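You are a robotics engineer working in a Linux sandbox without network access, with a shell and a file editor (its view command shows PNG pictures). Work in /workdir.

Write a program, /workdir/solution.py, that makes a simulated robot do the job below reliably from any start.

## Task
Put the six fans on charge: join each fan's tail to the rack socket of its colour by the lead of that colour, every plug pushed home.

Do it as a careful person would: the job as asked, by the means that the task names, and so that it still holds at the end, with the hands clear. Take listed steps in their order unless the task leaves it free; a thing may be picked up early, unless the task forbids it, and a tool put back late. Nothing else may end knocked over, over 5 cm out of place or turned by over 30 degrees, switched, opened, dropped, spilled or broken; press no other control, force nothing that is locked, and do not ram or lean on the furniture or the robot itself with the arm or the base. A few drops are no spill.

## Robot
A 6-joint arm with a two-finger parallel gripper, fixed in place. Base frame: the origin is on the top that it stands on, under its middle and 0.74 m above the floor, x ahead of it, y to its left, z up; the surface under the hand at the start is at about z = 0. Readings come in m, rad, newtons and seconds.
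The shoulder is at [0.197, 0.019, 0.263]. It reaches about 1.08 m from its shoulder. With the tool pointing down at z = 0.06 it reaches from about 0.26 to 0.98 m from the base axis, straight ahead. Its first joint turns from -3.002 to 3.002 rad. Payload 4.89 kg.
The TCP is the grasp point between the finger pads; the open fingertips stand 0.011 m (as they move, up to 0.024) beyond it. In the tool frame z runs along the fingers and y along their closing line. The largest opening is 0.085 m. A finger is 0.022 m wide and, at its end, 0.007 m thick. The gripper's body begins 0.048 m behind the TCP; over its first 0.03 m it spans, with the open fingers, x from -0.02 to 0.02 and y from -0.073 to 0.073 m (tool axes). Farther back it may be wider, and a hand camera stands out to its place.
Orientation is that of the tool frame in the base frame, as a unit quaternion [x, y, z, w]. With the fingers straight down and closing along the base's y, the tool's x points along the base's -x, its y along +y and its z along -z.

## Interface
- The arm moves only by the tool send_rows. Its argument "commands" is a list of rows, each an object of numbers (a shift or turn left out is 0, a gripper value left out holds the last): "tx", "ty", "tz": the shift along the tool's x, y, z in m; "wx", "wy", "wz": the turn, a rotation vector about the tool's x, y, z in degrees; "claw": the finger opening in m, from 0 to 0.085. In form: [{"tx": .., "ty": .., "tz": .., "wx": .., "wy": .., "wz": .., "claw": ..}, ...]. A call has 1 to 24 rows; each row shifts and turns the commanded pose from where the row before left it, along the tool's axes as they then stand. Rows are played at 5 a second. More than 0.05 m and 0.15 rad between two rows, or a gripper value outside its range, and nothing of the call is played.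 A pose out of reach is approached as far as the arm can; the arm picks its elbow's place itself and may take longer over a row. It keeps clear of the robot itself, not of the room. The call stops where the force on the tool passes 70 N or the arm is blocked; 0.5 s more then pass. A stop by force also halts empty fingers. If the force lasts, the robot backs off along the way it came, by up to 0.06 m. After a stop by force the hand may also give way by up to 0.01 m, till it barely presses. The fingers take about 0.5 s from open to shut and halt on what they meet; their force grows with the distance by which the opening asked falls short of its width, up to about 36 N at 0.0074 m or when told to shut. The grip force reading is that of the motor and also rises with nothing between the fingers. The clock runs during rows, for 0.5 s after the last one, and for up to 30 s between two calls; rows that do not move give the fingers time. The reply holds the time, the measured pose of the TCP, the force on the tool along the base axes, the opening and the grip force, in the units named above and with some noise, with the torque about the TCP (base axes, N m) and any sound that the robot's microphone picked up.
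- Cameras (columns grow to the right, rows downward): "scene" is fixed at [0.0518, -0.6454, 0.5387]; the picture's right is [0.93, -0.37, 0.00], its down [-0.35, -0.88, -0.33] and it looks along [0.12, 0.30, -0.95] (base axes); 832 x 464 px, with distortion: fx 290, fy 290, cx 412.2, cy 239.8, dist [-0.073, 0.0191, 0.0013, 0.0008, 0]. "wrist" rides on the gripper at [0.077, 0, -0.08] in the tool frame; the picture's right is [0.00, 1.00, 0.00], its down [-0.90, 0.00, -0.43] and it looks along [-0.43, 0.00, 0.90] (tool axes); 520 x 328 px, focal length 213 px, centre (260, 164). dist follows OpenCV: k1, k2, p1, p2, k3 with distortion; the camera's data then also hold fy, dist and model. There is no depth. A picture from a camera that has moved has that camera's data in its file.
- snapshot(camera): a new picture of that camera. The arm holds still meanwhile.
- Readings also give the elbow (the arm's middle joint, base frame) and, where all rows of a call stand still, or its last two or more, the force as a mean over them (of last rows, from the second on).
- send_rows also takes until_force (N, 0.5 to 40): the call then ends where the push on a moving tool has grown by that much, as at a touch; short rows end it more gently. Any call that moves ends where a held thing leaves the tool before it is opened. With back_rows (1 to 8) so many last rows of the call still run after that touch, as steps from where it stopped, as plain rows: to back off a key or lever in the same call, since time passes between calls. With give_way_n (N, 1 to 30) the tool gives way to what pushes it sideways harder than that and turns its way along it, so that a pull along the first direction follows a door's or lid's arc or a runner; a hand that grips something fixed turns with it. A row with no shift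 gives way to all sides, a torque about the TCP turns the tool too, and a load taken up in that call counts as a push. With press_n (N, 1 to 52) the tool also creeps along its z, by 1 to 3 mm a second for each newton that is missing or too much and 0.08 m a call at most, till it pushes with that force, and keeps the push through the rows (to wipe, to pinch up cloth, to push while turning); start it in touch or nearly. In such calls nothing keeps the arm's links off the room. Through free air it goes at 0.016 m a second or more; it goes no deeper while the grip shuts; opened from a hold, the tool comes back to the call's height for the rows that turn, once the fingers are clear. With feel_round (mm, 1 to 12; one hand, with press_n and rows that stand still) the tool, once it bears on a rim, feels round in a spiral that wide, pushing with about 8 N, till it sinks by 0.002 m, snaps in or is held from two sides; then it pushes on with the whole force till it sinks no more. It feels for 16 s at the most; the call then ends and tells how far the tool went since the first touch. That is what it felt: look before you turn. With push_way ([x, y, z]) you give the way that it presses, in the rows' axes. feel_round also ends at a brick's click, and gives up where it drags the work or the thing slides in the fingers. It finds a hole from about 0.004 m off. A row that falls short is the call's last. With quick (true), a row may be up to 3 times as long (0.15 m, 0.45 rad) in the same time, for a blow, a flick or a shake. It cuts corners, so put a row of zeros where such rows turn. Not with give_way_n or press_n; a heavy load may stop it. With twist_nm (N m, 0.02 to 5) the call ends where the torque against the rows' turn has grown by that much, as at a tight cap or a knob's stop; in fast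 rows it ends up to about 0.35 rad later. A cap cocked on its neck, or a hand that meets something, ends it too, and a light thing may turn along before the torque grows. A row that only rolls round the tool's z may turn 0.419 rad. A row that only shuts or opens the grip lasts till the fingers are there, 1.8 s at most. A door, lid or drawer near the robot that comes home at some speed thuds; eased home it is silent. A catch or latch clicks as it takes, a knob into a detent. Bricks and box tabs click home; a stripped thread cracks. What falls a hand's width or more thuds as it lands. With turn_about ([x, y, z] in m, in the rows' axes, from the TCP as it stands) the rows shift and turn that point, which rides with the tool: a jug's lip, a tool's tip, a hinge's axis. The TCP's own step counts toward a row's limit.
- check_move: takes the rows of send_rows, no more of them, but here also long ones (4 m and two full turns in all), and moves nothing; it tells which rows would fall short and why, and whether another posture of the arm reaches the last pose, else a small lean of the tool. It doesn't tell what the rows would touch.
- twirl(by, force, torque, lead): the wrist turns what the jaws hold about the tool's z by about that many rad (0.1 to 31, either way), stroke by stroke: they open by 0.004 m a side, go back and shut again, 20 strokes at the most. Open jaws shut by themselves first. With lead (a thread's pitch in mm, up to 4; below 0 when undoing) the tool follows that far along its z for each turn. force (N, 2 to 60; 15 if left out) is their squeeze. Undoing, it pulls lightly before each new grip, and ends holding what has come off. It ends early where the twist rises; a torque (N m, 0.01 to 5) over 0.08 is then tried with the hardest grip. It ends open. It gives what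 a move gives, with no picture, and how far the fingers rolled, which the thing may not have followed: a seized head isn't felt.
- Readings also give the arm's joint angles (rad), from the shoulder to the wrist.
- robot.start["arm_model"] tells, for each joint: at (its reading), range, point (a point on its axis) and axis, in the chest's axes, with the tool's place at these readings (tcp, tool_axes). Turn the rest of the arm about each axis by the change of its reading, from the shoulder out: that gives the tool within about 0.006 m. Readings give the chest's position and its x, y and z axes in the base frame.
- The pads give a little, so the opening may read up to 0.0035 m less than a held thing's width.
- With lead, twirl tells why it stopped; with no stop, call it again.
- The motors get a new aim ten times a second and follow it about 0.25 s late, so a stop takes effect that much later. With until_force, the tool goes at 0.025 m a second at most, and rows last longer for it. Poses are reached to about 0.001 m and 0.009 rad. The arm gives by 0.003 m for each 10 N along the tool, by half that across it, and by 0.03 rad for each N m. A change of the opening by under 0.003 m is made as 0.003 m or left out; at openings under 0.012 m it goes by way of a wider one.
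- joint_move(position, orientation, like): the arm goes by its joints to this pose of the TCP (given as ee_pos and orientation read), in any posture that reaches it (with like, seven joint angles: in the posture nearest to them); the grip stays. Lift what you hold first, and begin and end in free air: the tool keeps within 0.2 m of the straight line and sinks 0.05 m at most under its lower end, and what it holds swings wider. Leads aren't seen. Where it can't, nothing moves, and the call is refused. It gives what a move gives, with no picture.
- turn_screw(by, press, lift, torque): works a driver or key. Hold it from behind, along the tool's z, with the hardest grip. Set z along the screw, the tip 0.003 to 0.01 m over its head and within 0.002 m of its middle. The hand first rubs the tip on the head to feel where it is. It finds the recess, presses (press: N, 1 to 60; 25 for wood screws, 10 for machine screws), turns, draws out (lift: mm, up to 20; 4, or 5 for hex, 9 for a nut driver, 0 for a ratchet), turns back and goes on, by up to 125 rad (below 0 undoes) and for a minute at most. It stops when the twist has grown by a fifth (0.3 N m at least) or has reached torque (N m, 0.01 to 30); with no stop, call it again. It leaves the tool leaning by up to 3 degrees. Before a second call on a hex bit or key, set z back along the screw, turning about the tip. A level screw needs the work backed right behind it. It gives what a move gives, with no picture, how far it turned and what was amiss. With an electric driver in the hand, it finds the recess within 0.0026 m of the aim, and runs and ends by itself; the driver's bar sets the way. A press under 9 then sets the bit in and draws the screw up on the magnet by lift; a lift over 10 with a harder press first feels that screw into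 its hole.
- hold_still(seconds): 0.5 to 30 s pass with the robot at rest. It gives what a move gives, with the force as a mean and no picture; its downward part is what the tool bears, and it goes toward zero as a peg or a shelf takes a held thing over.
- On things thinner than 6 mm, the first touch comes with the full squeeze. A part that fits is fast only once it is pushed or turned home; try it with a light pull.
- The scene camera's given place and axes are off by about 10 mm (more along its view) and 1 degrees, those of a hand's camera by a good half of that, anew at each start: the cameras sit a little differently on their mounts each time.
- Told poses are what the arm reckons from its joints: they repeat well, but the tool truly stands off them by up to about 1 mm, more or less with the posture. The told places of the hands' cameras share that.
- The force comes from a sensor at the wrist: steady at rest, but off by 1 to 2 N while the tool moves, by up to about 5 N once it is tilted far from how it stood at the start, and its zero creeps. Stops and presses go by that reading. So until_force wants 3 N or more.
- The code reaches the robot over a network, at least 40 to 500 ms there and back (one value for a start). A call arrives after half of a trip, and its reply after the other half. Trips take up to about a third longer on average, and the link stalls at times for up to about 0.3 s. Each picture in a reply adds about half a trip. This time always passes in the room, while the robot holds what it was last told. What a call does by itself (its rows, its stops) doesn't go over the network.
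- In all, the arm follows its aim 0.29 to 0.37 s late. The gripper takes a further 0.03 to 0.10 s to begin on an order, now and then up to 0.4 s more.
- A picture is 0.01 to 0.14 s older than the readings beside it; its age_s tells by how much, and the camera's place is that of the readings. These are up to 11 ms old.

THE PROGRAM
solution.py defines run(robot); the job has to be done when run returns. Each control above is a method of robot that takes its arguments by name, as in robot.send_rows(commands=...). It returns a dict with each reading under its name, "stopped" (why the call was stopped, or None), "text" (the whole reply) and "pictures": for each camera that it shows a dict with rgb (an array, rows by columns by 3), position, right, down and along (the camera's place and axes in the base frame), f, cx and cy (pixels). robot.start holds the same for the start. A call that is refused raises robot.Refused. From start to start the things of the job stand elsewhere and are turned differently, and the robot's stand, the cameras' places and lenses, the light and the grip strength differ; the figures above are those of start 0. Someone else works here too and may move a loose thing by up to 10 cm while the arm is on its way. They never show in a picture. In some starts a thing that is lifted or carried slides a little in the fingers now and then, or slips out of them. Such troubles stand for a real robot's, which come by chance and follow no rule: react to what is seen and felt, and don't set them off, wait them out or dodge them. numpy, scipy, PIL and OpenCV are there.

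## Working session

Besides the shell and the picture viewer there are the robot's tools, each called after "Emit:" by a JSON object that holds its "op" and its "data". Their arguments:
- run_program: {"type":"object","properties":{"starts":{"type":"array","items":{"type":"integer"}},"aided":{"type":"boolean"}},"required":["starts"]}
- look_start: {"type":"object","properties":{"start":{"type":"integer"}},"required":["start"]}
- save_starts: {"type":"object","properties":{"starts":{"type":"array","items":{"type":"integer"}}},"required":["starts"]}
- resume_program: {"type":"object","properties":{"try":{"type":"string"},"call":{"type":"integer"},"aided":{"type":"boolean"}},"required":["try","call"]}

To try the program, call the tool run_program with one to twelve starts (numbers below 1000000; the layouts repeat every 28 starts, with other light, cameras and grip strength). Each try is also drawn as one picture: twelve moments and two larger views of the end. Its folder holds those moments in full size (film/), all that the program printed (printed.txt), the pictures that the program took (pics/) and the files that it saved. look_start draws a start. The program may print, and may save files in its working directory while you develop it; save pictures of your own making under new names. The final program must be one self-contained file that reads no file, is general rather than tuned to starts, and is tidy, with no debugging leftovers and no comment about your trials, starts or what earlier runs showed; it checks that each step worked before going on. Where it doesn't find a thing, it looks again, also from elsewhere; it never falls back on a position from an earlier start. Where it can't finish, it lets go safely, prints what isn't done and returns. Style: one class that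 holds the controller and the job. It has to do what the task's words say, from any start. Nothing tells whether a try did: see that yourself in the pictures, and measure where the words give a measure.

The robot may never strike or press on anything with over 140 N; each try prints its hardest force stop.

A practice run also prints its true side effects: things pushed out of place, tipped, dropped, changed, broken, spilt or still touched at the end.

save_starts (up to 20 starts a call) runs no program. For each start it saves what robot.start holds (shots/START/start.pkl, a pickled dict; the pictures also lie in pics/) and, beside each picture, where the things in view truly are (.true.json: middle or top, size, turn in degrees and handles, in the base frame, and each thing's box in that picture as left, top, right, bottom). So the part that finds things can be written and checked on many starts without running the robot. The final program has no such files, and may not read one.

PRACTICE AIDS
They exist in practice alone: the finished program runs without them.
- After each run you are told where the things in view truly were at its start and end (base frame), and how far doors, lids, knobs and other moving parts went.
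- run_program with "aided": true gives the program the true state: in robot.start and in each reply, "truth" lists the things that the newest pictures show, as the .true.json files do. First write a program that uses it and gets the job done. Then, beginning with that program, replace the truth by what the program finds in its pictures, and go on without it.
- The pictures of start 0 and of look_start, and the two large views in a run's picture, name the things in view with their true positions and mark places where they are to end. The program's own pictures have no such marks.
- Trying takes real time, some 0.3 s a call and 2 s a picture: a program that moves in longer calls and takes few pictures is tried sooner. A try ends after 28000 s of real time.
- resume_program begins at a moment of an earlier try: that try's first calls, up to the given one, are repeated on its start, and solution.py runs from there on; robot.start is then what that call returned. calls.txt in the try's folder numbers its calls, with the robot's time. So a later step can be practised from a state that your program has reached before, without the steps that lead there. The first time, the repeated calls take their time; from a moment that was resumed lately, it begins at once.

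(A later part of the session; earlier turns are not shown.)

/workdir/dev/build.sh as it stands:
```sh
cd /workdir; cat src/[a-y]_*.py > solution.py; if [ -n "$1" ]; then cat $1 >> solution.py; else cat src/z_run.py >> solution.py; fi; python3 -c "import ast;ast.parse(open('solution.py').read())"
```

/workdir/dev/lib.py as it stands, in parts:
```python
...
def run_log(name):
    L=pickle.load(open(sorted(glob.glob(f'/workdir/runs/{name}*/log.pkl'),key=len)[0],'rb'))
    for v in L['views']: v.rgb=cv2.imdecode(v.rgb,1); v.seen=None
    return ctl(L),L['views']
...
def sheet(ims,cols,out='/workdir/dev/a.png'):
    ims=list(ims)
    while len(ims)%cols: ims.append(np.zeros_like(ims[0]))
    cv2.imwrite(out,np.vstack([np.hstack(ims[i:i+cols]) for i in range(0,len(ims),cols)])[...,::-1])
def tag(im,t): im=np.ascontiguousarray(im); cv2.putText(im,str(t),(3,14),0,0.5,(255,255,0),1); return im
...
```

```bash
cd /workdir && cat src/e_hands.py
```

```text
    # ---------------------------------------------------------- handling a plug

    def grasp_pose(self, plug):
        """The pose with the fingertips on the table on both sides of a lying plug."""
        position, axes = self.pose(np.r_[plug.place[:2], FINGERTIP] - GRIP_BACK * heading(plug.yaw), plug.yaw)
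        return self.stretched((position, self.within_roll(position, axes)), UP * FINGERTIP)

    def carrying(self, kind, place, yaw=0.0):
        """The tool's pose that brings the middle of a plug in the fingers, level, to a place."""
        held = self.held.place if self.held else np.array([-GRIP_BACK, 0.0, FINGERTIP - BODY[kind][2]])
        axes = tool_axes(self.yaw + yaw)
        return self.stretched((self.to_base(place) - axes @ held, axes), held)

    def seat(self, colour, kind):
        """Where the middle of a plug's body is when the plug is home."""
        return self.holes[colour, kind] - (BODY[kind][0], 0, 0)

    def look_closely(self, plug):
        """Finds a lying plug again from straight above."""
        for _ in range(3):
            above = self.pose(np.r_[plug.place[:2], CLEAR] + 0.06 * heading(plug.yaw), plug.yaw)
            if abs(self.roll_joint(*above)) > ROLL_RANGE - 0.1:
                above = self.pose(np.r_[plug.place[:2], CLEAR] + (0.06, 0, 0))
            self.travel(above, claw=2 * BODY[plug.kind][1] + 0.012, rest=1)
            kinds = [kind for kind in BODY if (plug.colour, kind) not in self.home]
            found = self.find_plugs(self.look(), plug.colour, kinds).get(plug.kind)
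            if found is None or found.cost > GOOD_FIT + 0.2 * self.setbacks[plug.colour, plug.kind]:
                break
            if np.linalg.norm(found.place - plug.place) < 0.025:
                return found
            plug = found
        raise Trouble(f"the {plug.kind} {plug.colour} plug is not where it was expected")

    def hemmed_in(self, plug):
        """Whether a lying plug is too near the rack, or a plug in it, to be taken."""
        (x, y), (cosine, sine) = plug.place[:2], heading(plug.yaw)[:2]
        hand = max(0.045 * abs(sine) + 0.012 * abs(cosine), -0.095 * cosine)
        return x + hand > 0 or any(np.hypot(max(-0.04 - x, 0), y - self.holes[key][1]) < 0.03 for key in self.home)

    def take_hold(self, colour, kind, place):
        """Shuts the fingers on the plug whose middle is at this place, and checks the grip."""
        gap = self.grip(0.0)
        square = abs(gap - 2 * BODY[kind][1]) < 0.0016
        if not square and abs(gap - 2 * BODY[kind][2]) > 0.002:
            raise Trouble(f"the fingers did not shut on the {kind} {colour} plug")
        position, axes = self.measured()
        self.held = SimpleNamespace(colour=colour, kind=kind, gap=gap, square=square, ends=None,
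                                    place=(self.to_base(place) - position) @ axes * (1, 0, 1))
        if square:
            self.held.ends = self.body_ends(self.look(), self.held)

    def pick(self, plug):
        """Takes a lying plug by the sides of its body."""
        position, axes = self.grasp_pose(plug)
        if self.hemmed_in(plug) or not self.can_take((position, axes), self.folded):
            raise Trouble(f"the {plug.kind} {plug.colour} plug is out of reach")
        if not self.travel((position + 0.016 * UP, axes)):
            raise Trouble("the hand did not get to the plug")
        self.move((position - 0.002 * UP, axes), step=0.003, until_force=5, exact=True)
        touch = self.measured()[0]
        if touch[2] > position[2] + 0.0055:
            raise Trouble("a finger came down on something")
        self.move((np.r_[position[:2], touch[2] + 0.0011], axes), exact=True)
        self.take_hold(plug.colour, plug.kind, np.r_[plug.place[:2], BODY[plug.kind][2]])

    def pull_out(self, colour, kind):
        """Takes a plug out of its hole again."""
        seat = self.seat(colour, kind)
        if not self.travel(self.carrying(kind, seat), claw=2 * BODY[kind][1] + 0.012, rest=1):
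            raise Trouble("the hand did not get to the plug")
        self.shaken = True
        self.take_hold(colour, kind, seat)
        if not self.move(self.carrying(kind, seat - (TIP[kind] + 0.014, 0, 0)),
                         step=0.002, until_force=38, exact=True):
            self.let_go()
            raise Trouble(f"the {kind} {colour} plug would not come out")
        self.home.discard((colour, kind))
        self.shaken = False
        self.carry(self.carrying(kind, seat - (0.045, 0, 0)), step=0.01, exact=True)

    def carry(self, *goals, **options):
        """Moves the held plug, and checks that it is still there."""
        done = self.move(*goals, **options)
        if self.reading["finger_gap"] < self.held.gap - 0.003:
            raise Trouble(f"the {self.held.kind} {self.held.colour} plug slipped out of the fingers")
        if not done:
            raise Trouble("the hand was held up on its way")

    def landing(self, kind, place, yaw, folded, wider=0.0):
        """The tool's way down to a place on which a hanging lead comes to lie as an open U."""
        aside = (1 if kind == "large" else -1) * (0.045 + wider) * heading(yaw + np.pi / 2)
        over = place[:2] + (0.055 * heading(yaw) + aside)[:2]
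        return [self.pose(point, yaw) for point in (np.r_[over, 0.255 if folded else 0.30], np.r_[over, 0.24],
                                                    np.r_[place[:2], 0.16] + 0.005 * heading(yaw), place)]

    def can_land(self, kind, place, yaw, folded):
        """Whether the arm can follow that way; only near enough where that opens the U more."""
        poses = self.landing(kind, place, yaw, folded)
        opening = poses[0][0] - poses[2][0]
        for position, axes in poses:
            short = self.within_reach(position, axes, folded) - position
            if (np.linalg.norm(short) > (0.05 if short @ opening > -0.0006 else 0.01)
                    or abs(self.roll_joint(position, axes, folded)) > ROLL_RANGE - 0.3):
                return False
        level = [(np.r_[position[:2], CLEAR], axes) for position, axes in ((self.aim, self.aim_axes), poses[-1])]
        return folded != self.folded or self.passable(self.path(level + poses[::-1]))

    def land_lead(self, place, yaw, wider=0.0):
        """Lifts the held lead clear, and lowers it with the tool at this place."""
        hang, *down = self.landing(self.held.kind, place, yaw, self.folded, wider)
        start, start_yaw = self.to_rack(self.aim), yaw_of(self.aim_axes) - self.yaw
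        end = self.to_rack(hang[0])
        self.carry(self.pose(np.r_[start[:2], max(start[2], 0.08)], start_yaw), step=0.02)
        self.carry(self.pose((min(start[0], -0.09), start[1], end[2]), start_yaw),
                   self.pose((min(-0.09, (start[0] + end[0]) / 2), (start[1] + end[1]) / 2, end[2]), start_yaw),
                   step=0.03)
        self.carry(hang, step=0.03, rest=5)
        self.carry(*down, step=0.02)

    def set_down(self):
        """Lowers the held plug on to the table, so that it lies flat, lets go and rises."""
        place, axes = self.to_rack(self.aim), self.aim_axes
        place[0] = min(place[0], -0.06)
        tilted, height = axes, 0.0
        if not self.held.square:
            side = 1 if self.setbacks[self.held.colour, self.held.kind] % 2 else -1
            tilted, height = axes @ turn((0.7 * side, 0, 0)), 0.006
        for _ in range(5):
            low = self.to_base(np.r_[place[:2], height]) - FINGERTIP * tilted[:, 2]
            goals = [(self.to_base(place), axes), (low + 0.02 * UP, tilted), (low - 0.001 * UP, tilted)]
            if self.passable(self.path(goals, exact=True)):
                break
            place[1] -= np.copysign(0.015, place[1])
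        self.move(*goals[:2], step=0.02)
        self.move(goals[2], step=0.003, until_force=4, exact=True)
        self.let_go()

    def let_go(self):
        self.grip(min(0.085, self.reading["finger_gap"] + 0.011))
        self.held = None
        self.move((np.r_[self.aim[:2], max(self.aim[2], CLEAR)], self.aim_axes), step=0.025)

    def has_slid(self):
        """Whether the plug sits otherwise in the fingers than when it was taken."""
        ends = self.body_ends(self.look(), self.held)
        if ends is None or self.held.ends is None:
            return True
        back, front = ends - self.held.ends
        return abs(back + front) > 2.4 or abs(back - front) > 3.2

    def plug_in(self, offsets):
        """Pushes the held plug into its hole, trying these (left, up) offsets; False if blocked."""
        colour, kind = self.held.colour, self.held.kind
        seat = self.seat(colour, kind)

        def at(depth, offset=(0.0, 0.0)):
            return self.carrying(kind, seat + (depth - TIP[kind], *offset))

        def push(offset, beyond, force):
            self.move(at(TIP[kind] + beyond, offset), step=0.0016, until_force=force, exact=True)
            return self.heard("snap"), (self.measured()[0] - at(0.0)[0]) @ heading(self.yaw)

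        for offset in offsets:
            self.carry(at(-0.005, offset), step=0.015, rest=1, exact=True)
            snapped, depth = push(offset, 0.014, 22)
            if snapped or depth > 0.0016:
                snapped_now, depth = push(offset, 0.028, 30)
                snapped |= snapped_now
            if snapped or depth > 0.0035:
                self.let_go()
                if not (snapped or self.press_home(colour, kind)):
                    raise Trouble(f"the {kind} {colour} plug did not go home")
                self.home.add((colour, kind))
                return True
            self.carry(at(-0.005, offset), step=0.005, exact=True)
        self.carry(at(-0.04), step=0.015, exact=True)
        return False

    def press_home(self, colour, kind):
        """Pushes a plug that is in its hole by its shoulders; tells whether it is home."""
        seat = self.seat(colour, kind)

        def at(shift):
            return self.carrying(kind, seat + (shift + GRIP_BACK - BODY[kind][0] - FINGER_WIDTH / 2, 0, -0.001))

        def beyond():
            return (self.measured()[0] - at(0.0)[0]) @ heading(self.yaw)

        if not self.travel(at(-TIP[kind] - 0.002), claw=0.028):
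            raise Trouble("the hand did not get behind the plug")
        self.grip(0.008)
        self.move(at(0.016), step=0.0016, until_force=40, exact=True)
        snapped, depth = self.heard("snap"), beyond()
        if not snapped and depth < -0.0005:
            self.move(at(0.018), step=0.0016, exact=True)
            snapped = self.heard("snap")
            self.move(at(-0.004), step=0.004, exact=True)
            self.move(at(0.008), step=0.001, until_force=6, exact=True)
            depth = beyond()
        self.move(at(min(depth, 0.0) - 0.003), step=0.004, exact=True)
        self.grip(0.017)
        self.let_go()
        return snapped or -0.0015 < depth < 0.004
```

```bash
cd /workdir && cat src/f_job.py src/z_run.py
```

```text
    # ------------------------------------------------------------------ the job

    def survey(self):
        """Maps the table, finds the loose plugs and tells which leads lie under others."""
        self.fold(False)
        views = []
        back, aside = ((-0.04, 0.19), (-0.10, 0.24), (-0.01, 0.15))[sum(self.setbacks.values()) % 3]
        for y in sorted((-aside, aside), key=lambda y: abs(y - self.to_rack(self.aim)[1])):
            self.travel(self.pose((back, y, 0.26), 0.0, -0.5), claw=0.0, rest=1)
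            views.append(self.look())
        middles = [self.hand_at(view)[0][1] for view in views]
        charts = [self.sample(view, self.paint(view).labels, self.to_base(MAP), UNSEEN, cv2.INTER_NEAREST)
                  for view in views]
        nearer = np.abs(MAP[..., 1] - middles[0]) < np.abs(MAP[..., 1] - middles[1])
        self.chart = np.where((charts[1] == UNSEEN) | nearer & (charts[0] != UNSEEN), *charts)
        self.loose, self.covered = {}, set()
        for number, colour in enumerate(COLOURS):
            own = self.chart == number
            kinds = [kind for kind in BODY if (colour, kind) not in self.home]
            if not kinds or not own.any():
                continue
            middle = np.median(MAP[own][:, 1])
            best, other = (views[i] for i in np.argsort(np.abs(middle - np.array(middles))))
            plugs = self.find_plugs(best, colour, kinds)
            if len(plugs) < len(kinds):
                plugs = {**self.find_plugs(other, colour, kinds), **plugs}
            self.loose.update({(colour, kind): plug for kind, plug in plugs.items()})
            if self.lies_under(best, colour):
                self.covered.add(colour)

    def lies_under(self, view, colour):
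        """Whether another lead cuts this one's picture in pieces."""
        labels = self.paint(view).labels

        def pieces(number, least):
            mask = cv2.morphologyEx((labels == number).astype(np.uint8), cv2.MORPH_CLOSE, np.ones((2, 2)))
            count, parts, stats, _ = cv2.connectedComponentsWithStats(mask)
            return [parts == part for part in range(1, count) if stats[part, cv2.CC_STAT_AREA] >= least]

        own = COLOURS.index(colour)
        cuts = sum(cv2.dilate(piece.astype(np.uint8), np.ones((9, 9))) for piece in pieces(own, 25)) >= 2
        return any(np.any(cuts & piece) for other in range(TABLE) if other != own for piece in pieces(other, 90))

    def zone(self, place, yaw, along, across):
        """The chart's labels in a rectangle, given by its limits from a place and heading."""
        grid = np.stack(np.meshgrid(np.arange(*along, 0.002), np.arange(*across, 0.002)), -1)
        spots = place[:2] + grid @ turn(UP * yaw)[:2, :2].T
        rows, columns = np.moveaxis(np.round((spots - MAP[0, 0, :2]) / CELL).astype(int), -1, 0)
        inside = (rows >= 0) & (rows < MAP.shape[0]) & (columns >= 0) & (columns < MAP.shape[1])
        return np.where(inside, self.chart[rows * inside, columns * inside], UNSEEN)

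    def plugged(self, colour):
        """The kinds of this lead's plugs that are home."""
        return [kind for kind in BODY if (colour, kind) in self.home]

    def in_lane(self, colour):
        """The other unplugged leads that lie where this one will come down."""
        labels = self.zone(self.holes[colour, "large"], 0.0, (-0.19 - self.ways[colour].back, -0.005),
                           (-0.018, 0.082))
        return {other for number, other in enumerate(COLOURS)
                if other != colour and not self.plugged(other) and (labels == number).sum() > 12}

    def awkwardness(self, plug):
        """About 0 for a plug that is easy to take, and 1 or more for a hard one."""
        width = BODY[plug.kind][1]
        beside = np.hstack([self.zone(plug.place, plug.yaw, (-0.017, 0.007), across)
                            for across in ((width + 0.005, width + 0.015), (-width - 0.015, -width - 0.005))])
        pose = self.grasp_pose(plug)
        return (min(1.0, 8 * np.mean(beside < TABLE)) + 1.2 * (plug.colour in self.covered)
                + 0.7 * self.setbacks[plug.colour, plug.kind] + 1.0 * (plug.cost > GOOD_FIT)
                + 10.0 * (self.hemmed_in(plug) or self.posture_for(pose) is None))

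    def free_place(self, plug):
        """The roomiest place and heading at which to lay a lead aside."""
        taken = (self.chart != TABLE) & (self.chart != COLOURS.index(plug.colour))
        taken = cv2.morphologyEx(taken.astype(np.uint8), cv2.MORPH_OPEN, np.ones((2, 2))) > 0
        for colour in COLOURS:
            if colour != plug.colour and (colour, "small") not in self.home:
                aside = MAP[..., 1] - self.holes[colour, "large"][1]
                taken |= (MAP[..., 0] > -0.19 - self.ways[colour].back) & (aside > -0.018) & (aside < 0.082)
        taken[[0, -1]] = taken[:, [0, -1]] = True
        room = cv2.distanceTransform((~taken).astype(np.uint8), cv2.DIST_L2, 3) * CELL
        room -= cv2.distanceTransform(taken.astype(np.uint8), cv2.DIST_L2, 3) * CELL
        side = 1 if plug.kind == "large" else -1
        lead = np.array([(0.02, 0), (-0.03, 0), (-0.08, 0), (-0.115, 0.025), (-0.08, 0.055),
                         (-0.03, 0.055), (0.01, 0.055), (-0.04, 0.025)]) * (1, side)
        choices = []
        for yaw in np.radians((0, 45, -45, 90, -90)):
            spots = MAP[150:400:10, 100:-100:10].reshape(-1, 3)
            cells = np.round((spots[:, None, :2] + lead @ turn(UP * yaw)[:2, :2].T - MAP[0, 0, :2]) / CELL)
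            cells = np.clip(cells.astype(int), 0, np.array(room.shape) - 1)
            clear = np.minimum(room[cells[..., 0], cells[..., 1]], 0.025)
            worth = (clear.mean(1) + clear.min(1) - 0.003 * abs(yaw)
                     - 0.01 * np.linalg.norm(spots - plug.place, axis=1))
            choices += [(value, spot, yaw) for value, spot in zip(worth, spots)]
        barred = []
        for _, spot, yaw in sorted(choices, key=lambda choice: -choice[0]):
            low = self.pose(np.r_[spot[:2], FINGERTIP], yaw)
            if (any(np.linalg.norm(spot - other) < 0.025 for other in barred)
                    or not self.can_take(low, self.ways[plug.colour].folded, 0.4)):
                continue
            if self.can_land(plug.kind, np.r_[spot[:2], FINGERTIP], yaw, self.folded):
                return spot, yaw
            barred.append(spot)
        raise Trouble("there is no room to lay a lead aside")

    def posture_for(self, *poses):
        """False or True: the wrist out or folded, whichever takes all the poses; or None."""
        return next((folded for folded in (self.folded, not self.folded)
                     if all(self.can_take(pose, folded) for pose in poses)), None)

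    def approach(self, colour, kind):
        """The tool's poses with a plug in front of its hole, and with the plug home."""
        seat = self.seat(colour, kind)
        return [self.carrying(kind, seat - (back, 0, 0)) for back in (0.045 if kind == "large" else 0.06, 0.0)]

    def way_in(self, colour):
        """Whether the wrist must be folded for a lead, and how far short of its socket it must land."""
        ahead, home = self.approach(colour, "large")
        for back in (0.0, 0.04, 0.08, 0.12):
            for folded in (False, True):
                if (self.can_take(ahead, folded) and self.can_take(home, folded)
                        and self.can_land("large", self.to_rack(ahead[0]) - (back, 0, 0), 0.0, folded)):
                    return SimpleNamespace(folded=folded, back=back)
        return SimpleNamespace(folded=bool(self.posture_for(ahead, home)), back=0.0)

    def lay_aside(self, plug):
        """Moves a whole lead to a free part of the table."""
        self.fold(not self.can_take(self.grasp_pose(plug), False))
        plug = self.look_closely(plug)
        place, yaw = self.free_place(plug)
        self.pick(plug)
        self.shifts[plug.colour] += 1
        self.land_lead(np.r_[place[:2], 0.045], yaw)
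        self.set_down()

    def connect(self, plug):
        """Takes a plug from the table and pushes it home."""
        poses = [self.grasp_pose(plug), *self.approach(plug.colour, plug.kind)]
        if self.plugged(plug.colour):
            self.fold(bool(self.posture_for(*poses)))
            plug = self.look_closely(plug)
            folded = self.posture_for(self.grasp_pose(plug), *poses[1:])
            self.fold(self.folded if folded is None else folded)
        else:
            way = self.ways[plug.colour]
            if not self.can_take(poses[0], way.folded):
                return self.lay_aside(plug)
            self.fold(way.folded)
            plug = self.look_closely(plug)
        self.pick(plug)
        self.bring_home()

    def redo(self, plug):
        """Pulls a lead's one plugged end out and lays the lead afresh, to free its other end."""
        self.fold(self.ways[plug.colour].folded or not self.can_take(self.approach(plug.colour, plug.kind)[0], False))
        self.pull_out(plug.colour, plug.kind)
        self.setbacks[plug.colour, plug.kind] += 1
        self.setbacks[plug.colour, OTHER_END[plug.kind]] = 0
        self.bring_home(wider=0.03 * (self.setbacks[plug.colour, plug.kind] % 2))

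    def bring_home(self, wider=0.0):
        """Plugs the held plug in, and takes it afresh if it has slid or meets the rim."""
        colour, kind = self.held.colour, self.held.kind
        if not self.plugged(colour):
            place = self.to_rack(self.approach(colour, kind)[0][0])
            self.land_lead(place - (self.ways[colour].back, 0, 0), 0.0, wider)
        for offsets in (OFFSETS[:1], OFFSETS[:3], OFFSETS):
            position, axes = self.approach(colour, kind)[0]
            self.carry((np.r_[self.aim[:2], position[2]], self.aim_axes), (position, axes), step=0.02, rest=1)
            last = len(offsets) == len(OFFSETS)
            if self.held.square and (last or not self.has_slid()) and self.plug_in(offsets):
                return
            if last:
                raise Trouble(f"the {kind} {colour} plug did not enter its hole")
            self.set_down()
            self.pick(self.look_closely(self.expected(colour, kind, self.to_rack(self.aim))))

    @staticmethod
    def expected(colour, kind, place):
        """A plug that is not seen yet, but should lie near this place."""
        return SimpleNamespace(colour=colour, kind=kind, place=np.r_[place[:2], BODY[kind][2]], yaw=0.0, cost=0.0)

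    def loose_end(self, colour):
        """Where the other plug of a lead that has one end home should lie."""
        kind = OTHER_END[self.plugged(colour)[0]]
        return self.expected(colour, kind, self.holes[colour, kind] - (0.075 + self.ways[colour].back, 0, 0))

    def next_step(self):
        """The best thing to do next: (method, plug)."""
        half_done = [colour for colour in COLOURS if len(self.plugged(colour)) == 1]
        for plug in map(self.loose_end, half_done):
            if not self.setbacks[plug.colour, plug.kind]:
                return self.connect, plug
        self.survey()
        steps = []
        for colour in half_done:
            guess, kind = self.loose_end(colour), self.plugged(colour)[0]
            steps.append((self.awkwardness(self.loose.get((colour, guess.kind), guess)) - 1.0,
                          self.connect, self.loose.get((colour, guess.kind), guess)))
            steps.append((0.9 + 0.7 * self.setbacks[colour, kind], self.redo,
                          self.expected(colour, kind, self.seat(colour, kind))))
        for (colour, kind), plug in self.loose.items():
            if self.plugged(colour):
                continue
            effort = self.awkwardness(plug)
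            if kind == "large":
                steps.append((effort + 3.0 * bool(self.in_lane(colour)), self.connect, plug))
            waiting = [len(self.in_lane(other)) for other in COLOURS
                       if not self.plugged(other) and colour in self.in_lane(other)]
            steps.append((effort + 0.6 + 0.3 * min(waiting, default=8) + 0.2 * (kind == "small")
                          + 0.7 * self.shifts[colour], self.lay_aside, plug))
        if not steps:
            raise Trouble("no loose plug is in sight")
        return min(steps, key=lambda step: step[0])[1:]

    def inspect(self):
        """Looks at all the plugs from above, and feels those that do not look home."""
        self.fold(False)
        doubtful = []
        for pair in (COLOURS[:2], COLOURS[2:4], COLOURS[4:]):
            keys = [(colour, kind) for colour in pair for kind in self.plugged(colour)]
            if not keys:
                continue
            middle = np.mean([self.holes[key][1] for key in keys])
            self.travel(self.pose((0.07, middle, 0.125)), claw=0.085, rest=1)
            view = self.look()
            for colour, kind in keys:
                seat = self.seat(colour, kind)
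                plug = self.fit_plug(view, colour, kind, seat, np.eye(3), (0.004, 0.0005, 0.0005, 0.01, 0.01, 0.01))
                if plug is None or plug.shown < 0.4 or seat[0] - plug.place[0] > 0.0015:
                    doubtful.append((colour, kind))
        for key in doubtful:
            self.fold(bool(self.posture_for(*self.approach(*key))))
            if not self.press_home(*key):
                self.home.discard(key)
        self.shaken = False

    def recover(self):
        """Puts down whatever is held and gets the hand clear."""
        if self.held is not None and self.reading["finger_gap"] > 0.002:
            self.set_down()
        else:
            self.let_go()

    def work(self):
        """Does the whole job; tells whether all the plugs were seen or felt to be home."""
        self.find_rack()
        self.measure_rack()
        self.ways = {colour: self.way_in(colour) for colour in COLOURS}
        for _ in range(60):
            plug = None
            try:
                if len(self.home) < len(HOLES) and not self.shaken:
                    step, plug = self.next_step()
                    step(plug)
                    continue
                self.inspect()
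                if len(self.home) == len(HOLES):
                    return True
            except Trouble as trouble:
                print(f"Setback: {trouble}.")
                self.setbacks[(plug.colour, plug.kind) if plug else None] += 1
                self.shaken |= plug is not None and self.setbacks[plug.colour, plug.kind] == 2
                self.recover()
        return False

    def run(self):
        try:
            checked = self.work()
            self.travel(self.pose((-0.10, 0.0, 0.22)))
        except (Trouble, self.robot.Refused) as trouble:
            print(f"Stopped: {trouble}.")
            checked = False
            self.recover()
        missing = [f"{kind} {colour}" for colour, kind in HOLES if (colour, kind) not in self.home]
        if missing:
            print("Not done. These plugs are not home:", ", ".join(missing))
        else:
            print("All six fans are on charge." if checked else "All plugs went home; the last check is not done.")


def run(robot):
    FanCharger(robot).run()
```

```bash
cd /workdir && ls runs/029_start1300 runs/029_start1300/film && grep -n -E "STEP|SETBACK|DROP" runs/029_start1300/dev.txt | tail -32 && cat dev/v.py dev/lib.py
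```

```text
runs/029_start1300:
calls.txt
dev.txt
film
film.png
log.pkl
pics
printed.txt
solution.py

runs/029_start1300/film:
00_0s.png
01_35s.png
02_70s.png
03_104s.png
04_154s.png
05_216s.png
06_302s.png
07_418s.png
08_580s.png
09_677s.png
10_792s.png
11_893s.png
59: 368 SETBACK the large blue plug slipped out of the fingers
60: 376 STEP v52 lay_aside small white awk 0.07 covered  loose 8 home 4
64: 397 DROP small white [-106.5, 168.8, 107.5]
65: 400 SETBACK the small white plug slipped out of the fingers
66: 414 STEP v56 connect large pink awk 0.00 covered  loose 8 home 4
72: 452 STEP v59 connect small pink awk 1.00 covered  loose 8 home 5
78: 478 STEP v64 connect large white awk 2.40 covered  loose 6 home 6
88: 546 STEP v72 connect large green awk 0.00 covered  loose 5 home 7
94: 580 STEP v75 connect small green awk 0.00 covered  loose 5 home 8
100: 606 STEP v80 connect small white awk 1.70 covered  loose 3 home 9
113: 695 STEP v91 connect large blue awk 1.70 covered  loose 2 home 10
115: 703 SETBACK a finger came down on something
126: 718 STEP v97 connect large blue awk 3.40 covered  loose 2 home 10
128: 727 SETBACK a finger came down on something
129: 736 STEP v100 connect large blue awk 4.10 covered  loose 2 home 10
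131: 746 SETBACK a finger came down on something
132: 755 STEP v103 connect large blue awk 3.80 covered  loose 2 home 10
134: 763 SETBACK a finger came down on something
135: 771 STEP v106 lay_aside small blue awk 1.00 covered  loose 2 home 10
138: 779 SETBACK a finger came down on something
139: 788 STEP v109 lay_aside small blue awk 1.70 covered  loose 2 home 10
142: 796 SETBACK a finger came down on something
153: 812 STEP v115 connect large blue awk 5.50 covered  loose 2 home 10
155: 822 SETBACK a finger came down on something
156: 830 STEP v118 lay_aside small blue awk 2.40 covered  loose 2 home 10
159: 837 SETBACK a finger came down on something
160: 846 STEP v121 connect large blue awk 6.20 covered  loose 2 home 10
162: 857 SETBACK a finger came down on something
163: 866 STEP v124 lay_aside small blue awk 3.10 covered  loose 2 home 10
166: 874 SETBACK a finger came down on something
167: 883 STEP v127 connect large blue awk 5.90 covered  loose 2 home 10
169: 890 SETBACK a finger came down on something
from lib import *
# v.py run cols scale i j k...
d,V=run_log(sys.argv[1]); sc=float(sys.argv[3])
sheet([tag(cv2.resize(V[int(i)].rgb,None,fx=sc,fy=sc,interpolation=cv2.INTER_AREA if sc<1 else cv2.INTER_CUBIC),i) for i in sys.argv[4:]],int(sys.argv[2]))
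import pickle,glob,json,types,numpy as np,cv2,sys
def load_src():
    ns={}
    exec(''.join(open(f).read() for f in sorted(glob.glob('/workdir/src/[a-y]_*.py'))),ns); return types.SimpleNamespace(**ns)
S=load_src()
def ctl(L):
    d=S.FanCharger(types.SimpleNamespace(start=dict(ee_pos=[0,0,0],orientation=[0,1,0,0],finger_gap=0.0)))
    d.mount,d.origin,d.yaw,d.holes=L['mount'],L['origin'],L['yaw'],L['holes']; return d
def data(s):
    L=pickle.load(open(f'/workdir/runs/011_start{s}/log.pkl','rb')); return ctl(L),L['views'][L['n']:],L
def truths(L):
    T={}
    for v in L['views']:
        for x in v.truth or []:
            if x['name'].endswith('plug'):
                k,c,_=x['name'].split(); T[c,k]=x
    return T
def run_log(name):
    L=pickle.load(open(sorted(glob.glob(f'/workdir/runs/{name}*/log.pkl'),key=len)[0],'rb'))
    for v in L['views']: v.rgb=cv2.imdecode(v.rgb,1); v.seen=None
    return ctl(L),L['views']
PAL=np.array([(255,255,255),(255,140,180),(80,255,80),(40,120,255),(255,255,0),(190,60,255),(30,40,60),(90,60,30),(0,0,0)],np.uint8)
def sheet(ims,cols,out='/workdir/dev/a.png'):
    ims=list(ims)
    while len(ims)%cols: ims.append(np.zeros_like(ims[0]))
    cv2.imwrite(out,np.vstack([np.hstack(ims[i:i+cols]) for i in range(0,len(ims),cols)])[...,::-1])
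def tag(im,t): im=np.ascontiguousarray(im); cv2.putText(im,str(t),(3,14),0,0.5,(255,255,0),1); return im
def replay(d,V,i):
    "runs the survey on views i-1, i"
    it=iter(V[i-1:i+1]); d.look=lambda:next(it); d.fold=lambda f:None; d.travel=lambda *a,**k:True
    d.reading=dict(d.reading,**{'joint angles':[0,0,0,0,0,1,0]}); d.home=V[i].home; d.survey()
```

```bash
cd /workdir && grep -n -E "STEP|SETBACK|DROP|seen" runs/029_start1311/dev.txt | tail -32; echo; grep -n -E "STEP|SETBACK|DROP|seen" runs/029_start1323/dev.txt | tail -52; cat dev/t_dev.py dev/t_drop.py
```

```text
93: 409 STEP v57 connect small green awk 1.20 covered {'green', 'blue'} loose 6 home 7
94: 410  seen v58 [-70.5, 115.7, 4.4] 17 flat roll 1 cost 0.08 TRUE [-72.3, 115.2, 4.2] 17 85
99: 432 STEP v62 connect large yellow awk 1.98 covered  loose 4 home 8
100: 439  seen v63 [-222.0, -195.1, 11.0] 39 edge roll 79 cost 0.40 TRUE [-221.2, -195.8, 14.2] 148 66
101: 447 SETBACK a finger came down on something
110: 464 STEP v68 connect large blue awk 2.70 covered  loose 4 home 8
111: 467  seen v69 [-113.3, 67.1, 4.5] -19 flat roll 4 cost 0.27 TRUE [-113.0, 67.0, 4.2] -20 90
112: 472 SETBACK a finger came down on something
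123: 487 STEP v74 connect large yellow awk 2.40 covered  loose 4 home 8
124: 496  seen v76 [-221.9, -195.3, 11.2] 37 edge roll 75 cost 0.47 TRUE [-221.2, -195.8, 14.2] 147 66
125: 500 SETBACK a finger came down on something
126: 508 STEP v78 connect large blue awk 3.40 covered  loose 4 home 8
127: 511  seen v79 [-113.4, 67.2, 4.8] -19 flat roll 4 cost 0.32 TRUE [-113.0, 67.0, 4.2] -20 90
128: 515 SETBACK a finger came down on something
129: 523 STEP v81 connect large yellow awk 2.71 covered  loose 4 home 8
130: 527  seen v82 [-221.1, -194.8, 10.2] 41 edge roll 84 cost 0.28 TRUE [-221.2, -195.8, 14.2] 147 66
131: 531 SETBACK a finger came down on something
134: 540 STEP v84 connect large yellow awk 3.80 covered  loose 4 home 8
135: 548  seen v86 [-222.0, -195.2, 11.3] 36 edge roll 76 cost 0.47 TRUE [-221.2, -195.8, 14.2] 147 66
136: 552 SETBACK a finger came down on something
137: 560 STEP v88 connect large blue awk 4.10 covered  loose 4 home 8
138: 563  seen v89 [-113.9, 66.7, 8.7] -19 edge roll 48 cost 0.33 TRUE [-113.0, 67.0, 4.2] -20 90
139: 567 SETBACK a finger came down on something
140: 575 STEP v91 connect large blue awk 4.80 covered  loose 4 home 8
141: 579  seen v92 [-113.8, 67.2, 8.6] -19 edge roll 46 cost 0.34 TRUE [-113.0, 67.0, 4.2] -20 90
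142: 582 SETBACK a finger came down on something
145: 591 STEP v94 connect large yellow awk 4.50 covered  loose 4 home 8
146: 597  seen v96 [-221.6, -194.7, 10.5] 39 edge roll 81 cost 0.42 TRUE [-221.2, -195.8, 14.2] 147 66
147: 601 SETBACK a finger came down on something
148: 609 STEP v98 lay_aside small blue awk 1.00 covered  loose 4 home 8
149: 614  seen v99 [-98.3, 84.0, 4.5] -45 flat roll 0 cost 0.14 TRUE [-99.1, 85.1, 3.2] -45 90
151: 618 SETBACK a finger came down on something

92: 390 STEP v48 lay_aside large yellow awk 0.00 covered {'green', 'purple'} loose 8 home 4
93: 395  seen v49 [-81.2, -342.1, 5.6] -14 flat roll 2 cost 0.11 TRUE [-81.1, -341.5, 4.7] -14 90
99: 423 STEP v52 connect large green awk 1.20 covered {'green', 'purple'} loose 8 home 4
100: 428  seen v53 [-67.7, -110.5, 5.1] -8 flat roll -5 cost 0.11 TRUE [-67.6, -110.2, 4.7] -8 90
105: 458 STEP v55 connect small green awk 1.20 covered {'green', 'purple'} loose 8 home 5
106: 459  seen v56 [-69.4, 93.9, 4.6] 12 flat roll 0 cost 0.12 TRUE [-70.6, 94.8, 3.7] 12 90
114: 481 STEP v60 connect large blue awk 0.70 covered {'purple'} loose 6 home 6
115: 485  seen v61 [-116.9, -21.7, 4.9] 66 flat roll -2 cost 0.06 TRUE [-117.4, -20.1, 4.7] 66 90
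117: 508 DROP large blue [-47.5, -14.1, 300.2]
119: 512 SETBACK the large blue plug slipped out of the fingers
134: 554 STEP v66 connect large purple awk 0.00 covered  loose 6 home 6
135: 558  seen v67 [-123.6, -158.0, 5.3] 7 flat roll 0 cost 0.07
140: 587 STEP v69 connect small purple awk 0.00 covered  loose 6 home 7
141: 588  seen v70 [-75.7, -214.5, 4.5] 26 flat roll 4 cost 0.08
143: 597 DROP small purple [-77.8, -220.9, 80.3]
144: 601 SETBACK the small purple plug slipped out of the fingers
145: 608 STEP v73 connect small purple awk 0.70 covered  loose 5 home 7
146: 612  seen v74 [-50.5, -207.2, 4.6] 18 flat roll 0 cost 0.09
152: 637 STEP v78 connect large yellow awk 0.00 covered  loose 4 home 8
153: 642  seen v79 [-224.4, -343.2, 5.2] 15 flat roll -2 cost 0.09 TRUE [-224.2, -342.3, 4.7] 14 86
158: 673 STEP v81 connect small yellow awk 0.00 covered  loose 4 home 9
159: 674  seen v82 [-73.3, -105.3, 4.8] 24 flat roll 3 cost 0.13 TRUE [-74.7, -105.3, 3.7] 24 90
164: 697 STEP v86 connect large blue awk 1.40 covered  loose 2 home 10
165: 702  seen v87 [-55.7, 12.7, 4.7] -77 flat roll 20 cost 0.08 TRUE [-55.0, 13.1, 12.7] -84 63
167: 708 SETBACK the fingers did not shut on the large blue plug
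171: 719 STEP v89 connect large blue awk 2.10 covered  loose 2 home 10
172: 724  seen v90 [-56.1, 12.6, 4.9] -77 flat roll 19 cost 0.08 TRUE [-56.0, 13.1, 12.7] -84 63
174: 730 SETBACK the fingers did not shut on the large blue plug
177: 740 STEP v92 connect large blue awk 2.80 covered  loose 2 home 10
178: 745  seen v93 [-57.6, 12.2, 4.8] -76 flat roll 30 cost 0.08 TRUE [-57.0, 13.0, 12.7] -85 63
180: 752 SETBACK the fingers did not shut on the large blue plug
181: 761 STEP v95 connect large blue awk 3.50 covered  loose 2 home 10
182: 765  seen v96 [-58.7, 11.5, 4.9] -78 flat roll 23 cost 0.08 TRUE [-58.0, 12.0, 12.7] -85 63
184: 772 SETBACK the fingers did not shut on the large blue plug
188: 783 STEP v98 connect large blue awk 4.20 covered  loose 2 home 10
189: 788  seen v99 [-59.7, 11.5, 5.1] -79 flat roll 24 cost 0.10 TRUE [-59.0, 12.0, 12.7] -86 63
191: 795 SETBACK the fingers did not shut on the large blue plug
194: 804 STEP v101 connect large blue awk 4.90 covered  loose 2 home 10
195: 809  seen v102 [-61.2, 11.3, 4.7] -80 flat roll 27 cost 0.08 TRUE [-60.0, 12.0, 12.7] -88 63
197: 816 SETBACK the fingers did not shut on the large blue plug
198: 825 STEP v104 connect large blue awk 5.60 covered  loose 2 home 10
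199: 830  seen v105 [-62.8, 11.3, 4.9] -81 flat roll 24 cost 0.08 TRUE [-62.0, 11.9, 12.7] -88 63
201: 837 SETBACK the fingers did not shut on the large blue plug
205: 846 STEP v107 connect large blue awk 6.30 covered  loose 2 home 10
206: 851  seen v108 [-64.2, 11.0, 4.7] -83 flat roll 22 cost 0.09 TRUE [-63.9, 10.9, 12.7] -90 63
208: 857 SETBACK the fingers did not shut on the large blue plug
211: 867 STEP v110 connect large blue awk 7.00 covered  loose 2 home 10
212: 872  seen v111 [-66.0, 10.7, 4.3] -85 flat roll -9 cost 0.12 TRUE [-64.9, 10.9, 12.7] -92 63
214: 879 SETBACK the fingers did not shut on the large blue plug
215: 888 STEP v113 connect large blue awk 7.70 covered  loose 2 home 10
216: 892  seen v114 [-66.3, 10.9, 4.8] -86 flat roll 21 cost 0.09 TRUE [-65.9, 10.9, 12.7] -93 63
218: 899 SETBACK the fingers did not shut on the large blue plug


import pickle,time,traceback,sys
def mm(v): return np.round(np.array(v)*1e3,1).tolist()
class Dev(FanCharger):
    def say(self,*a):
        open('dev.txt','a').write(' '.join(['%4.0f'%self.reading['time_s'],*map(str,a)])+'\n')
    def look(self,camera='wrist'):
        r=self.robot.snapshot(camera=camera)
        v=self.as_view(r['pictures'][camera],camera=='wrist'); v.truth=r.get('truth'); v.n=len(self.log); v.time=self.reading['time_s']
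        self.log.append(SimpleNamespace(**{**vars(v),'held':self.held and SimpleNamespace(**vars(self.held)),'home':set(self.home)})); self.last=v; return v
    def true(self,c,k):
        for x in self.last.truth or []:
            if x['name']==f'{k} {c} plug': return 'TRUE',mm(self.to_rack(x['centre'])),round(np.degrees(wrap(np.radians(x['yaw']+90)-self.yaw))),x['tilt']
        return ()
    def passable(self,poses):
        ok=super().passable(poses)
        if not ok: self.say('  impassable to',mm(self.to_rack(poses[-1][0])))
        return ok
    def follow(self,poses):
        r=self.reading; p=self.measured()[0]
        ok=super().follow(poses)
        if (not ok and 'changed by as much' not in str(r['stopped'])) or self.reading is not r:
            self.say('  LAG' if ok else '  SHORT',mm(self.to_rack(poses[-1][0])),mm(self.to_rack(p)),mm(self.to_rack(self.aim)),str(r['stopped'])[:90],r['joint angles'] if not ok else '')
        F=np.round(np.array(r['contact_force'])@turn(UP*self.yaw),1).tolist()
        if self.trace and (r['stopped'] or np.linalg.norm(F)>3): self.say('   push',mm(self.to_rack(p)),'F',F,'gap',r['finger_gap'],str(r['stopped'])[:17],r.get('heard') or '')
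        elif r.get('heard') or np.linalg.norm(F)>6: self.say('  heard',r.get('heard'),F,mm(self.to_rack(p)))
        return ok
    def measure_rack(self):
        super().measure_rack(); self.say('rack',self.origin.round(4),np.degrees(self.yaw).round(2),'mount',mm(self.mount[:3]),np.degrees(self.mount[3:]).round(2))
    def way_in(self,c):
        w=super().way_in(c)
        if w.folded or w.back: self.say('WAY',c,w)
        return w
    def fold(self,f):
        if f!=self.folded: self.say('fold',f)
        super().fold(f)
    def next_step(self):
        if sum(self.setbacks.values())>14: raise KeyError('too many setbacks')
        s,p=super().next_step(); self.say('STEP v%d'%self.last.n,s.__name__,p.kind,p.colour,'awk %.2f'%self.awkwardness(p),'covered',self.covered or '','loose',len(self.loose),'home',len(self.home)); return s,p
    def look_closely(self,plug):
        p=super().look_closely(plug); self.say(' seen v%d'%self.last.n,mm(p.place),round(np.degrees(p.yaw)),'edge' if abs(p.axes[2,1])>0.7 else 'flat','roll %d'%np.degrees(np.arcsin(p.axes[2,1])),'cost %.2f'%p.cost,*self.true(p.colour,p.kind)); return p
    def grip(self,o):
        z=self.to_rack(self.measured()[0])[2]; g=super().grip(o)
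        if o==0: self.say(' grip z',mm(z),'gap',g,self.reading['grasp_force'])
        return g
    def body_ends(self,v,p):
        e=super().body_ends(v,p)
        if p.ends is not None or e is None: self.say(' ends v%d'%v.n,None if e is None else (e-p.ends).round(1),*self.true(p.colour,p.kind))
        return e
    def free_place(self,plug):
        p,y=super().free_place(plug); self.say(' aside to',mm(p),round(np.degrees(y))); return p,y
    def plug_in(self,o):
        self.trace=True
        try:
            ok=super().plug_in(o)
            if not ok: self.say(' BLOCKED')
            return ok
        finally: self.trace=False
    def press_home(self,c,k):
        self.trace=True; self.say(' PRESS',c,k)
        try:
            ok=super().press_home(c,k); self.say(' pressed',ok); return ok
        finally: self.trace=False
    def inspect(self):
        self.insp=True
        try: super().inspect()
        finally: self.insp=False
    def fit_plug(self,v,c,k,*a):
        p=super().fit_plug(v,c,k,*a)
        if self.insp: self.say(' insp v%d'%v.n,c,k,p and (mm(p.place-self.seat(c,k)),round(float(p.shown),2),round(float(p.misfit),2)),*self.true(c,k))
        return p
    def recover(self):
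        self.say('SETBACK',sys.exc_info()[1]); super().recover()
def finish(d,t):
    print('home',len(d.home),'pictures',len(d.log),'sim %.0f real %.0f'%(d.reading['time_s'],time.time()-t),'cpu %.0f'%time.process_time())
    for v in d.log: v.rgb=cv2.imencode('.png',v.rgb)[1]
    pickle.dump(dict(views=d.log,mount=d.mount,origin=d.origin,yaw=d.yaw,holes=d.holes),open('log.pkl','wb'))
_print=print
def print(*a):
    if not str(a[0]).startswith('Setback'): _print(*a)
def make(robot,cls=None):
    d=(cls or Dev)(robot); d.log=[]; d.trace=d.insp=False; return d
def run(robot):
    d=make(robot); t=time.time()
    try: d.run()
    except Exception: d.say(traceback.format_exc()); print(traceback.format_exc()[-600:])
    finish(d,t)
class Drop(Dev):
    drops=0
    def carry(self,*goals,**o):
        if self.drops<4 and not self.trace and self.rng.random()<0.09:
            self.drops+=1
            poses=self.path(goals,o.get('step',0.04),o.get('exact',False))
            self.move(*poses[:max(1,int(len(poses)*self.rng.random()))],exact=True,step=0.05)
            self.say('DROP',self.held.kind,self.held.colour,mm(self.to_rack(self.aim)))
            self.move(claw=self.held.gap+0.012,rest=2); self.move(claw=0.0,rest=3)
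            goals=()
        super().carry(*goals,**o)
def run(robot):
    d=make(robot,Drop); t=time.time(); d.rng=np.random.default_rng(int(robot.start['pictures']['wrist']['rgb'].sum()))
    try: d.run()
    except Exception: d.say(traceback.format_exc()); print(traceback.format_exc()[-600:])
    finish(d,t)
```

```bash
cd /workdir/dev && python3 - <<'E'
from lib import *
ims=[]
for r,idx in (('029_start1300',(92,107)),('029_start1311',(63,69)),('029_start1323',(86,87))):
    d,V=run_log(r)
    for i in idx: ims.append(tag(cv2.resize(V[i].rgb,None,fx=1.5,fy=1.5,interpolation=cv2.INTER_CUBIC),f'{r} {i}'))
sheet(ims,2)
E
```

```text
(no output)
```

View /workdir/dev/a.png

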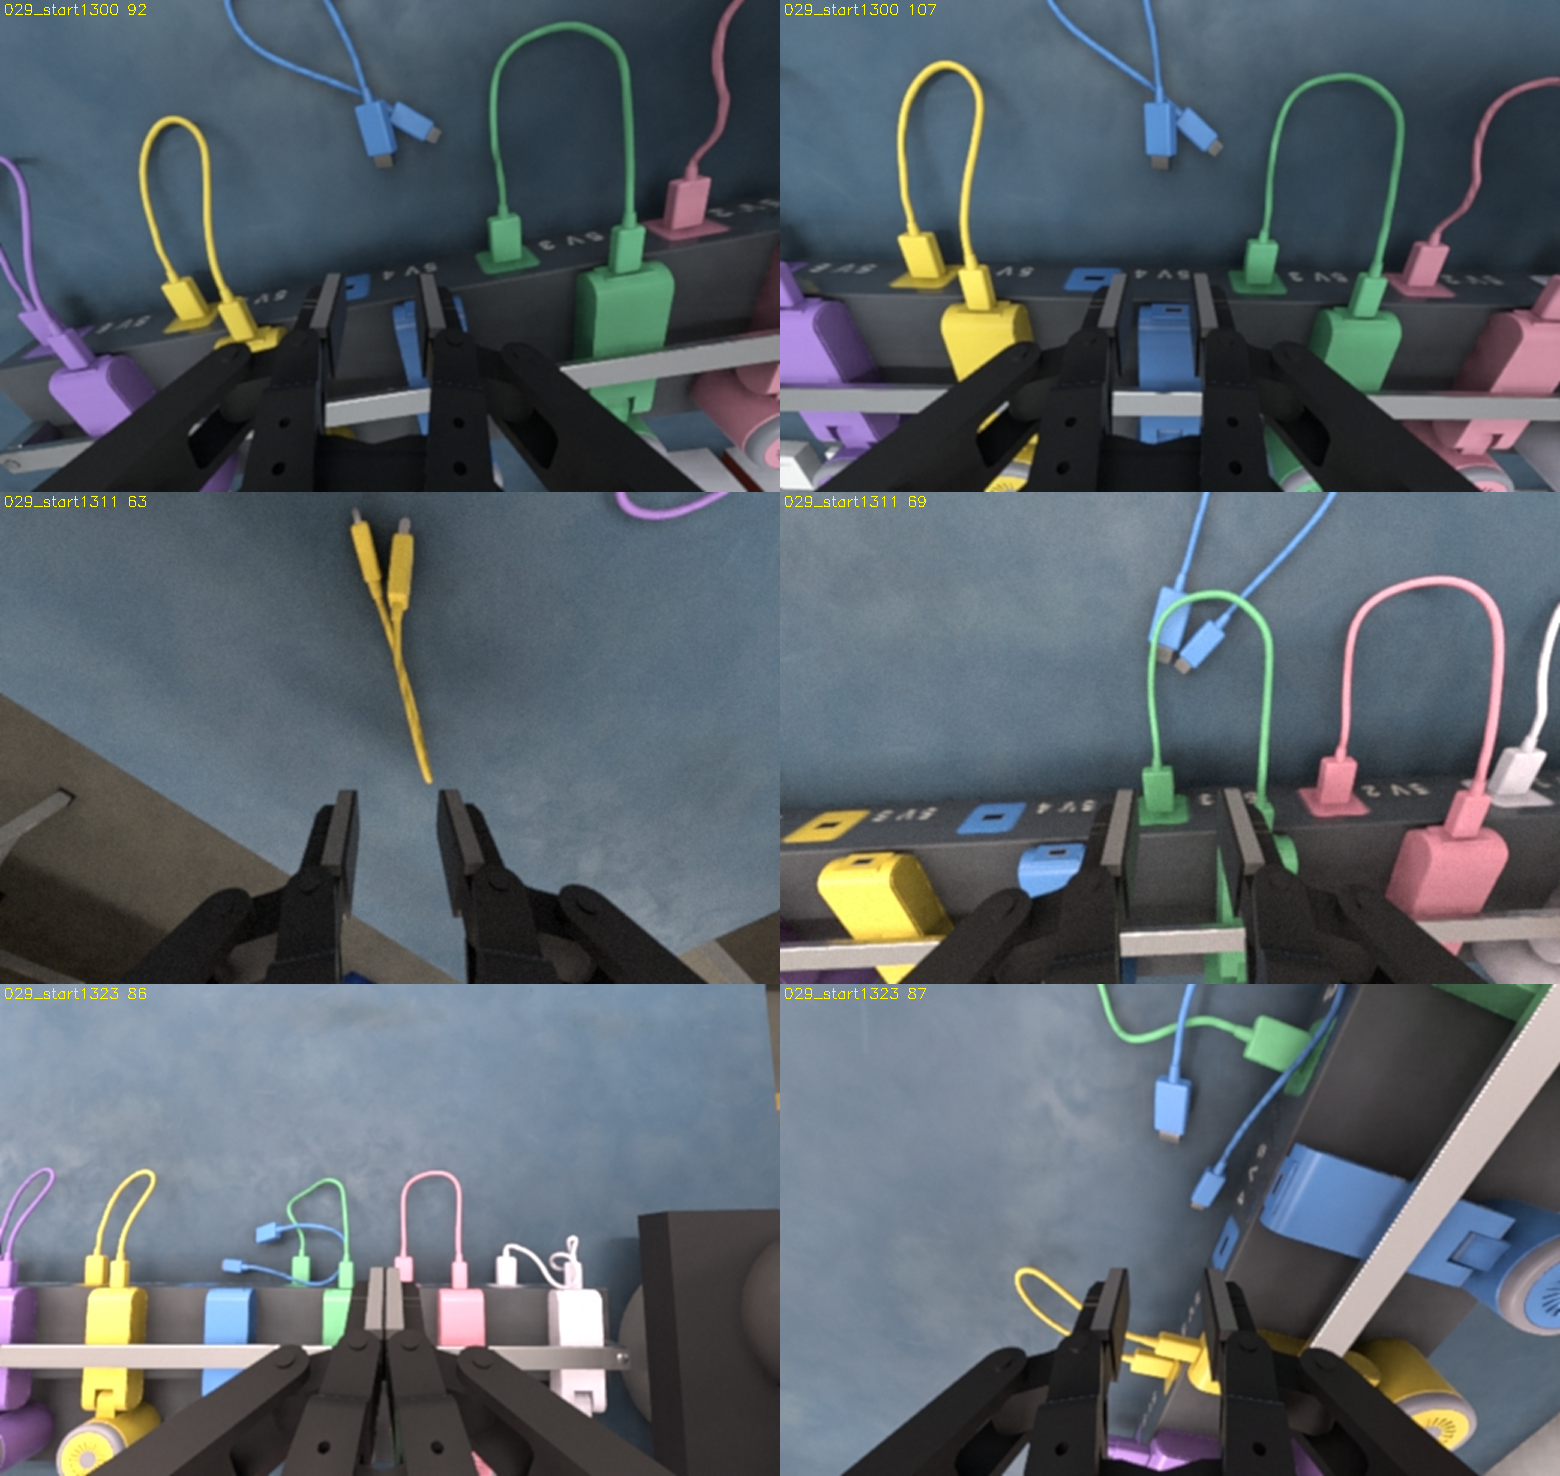

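```bash
cd /workdir && bash dev/build.sh && tail -8 solution.py && python3 -m py_compile solution.py && wc solution.py && awk 'length>120' solution.py | wc -l && (python3 -m pyflakes solution.py 2>&1 | head)
```

```text
        if missing:
            print("Not done. These plugs are not home:", ", ".join(missing))
        else:
            print("All six fans are on charge." if checked else "All plugs went home; the last check is not done.")


def run(robot):
    FanCharger(robot).run()
 1224  7477 66559 solution.py
0
python3.13: No module named pyflakes
```

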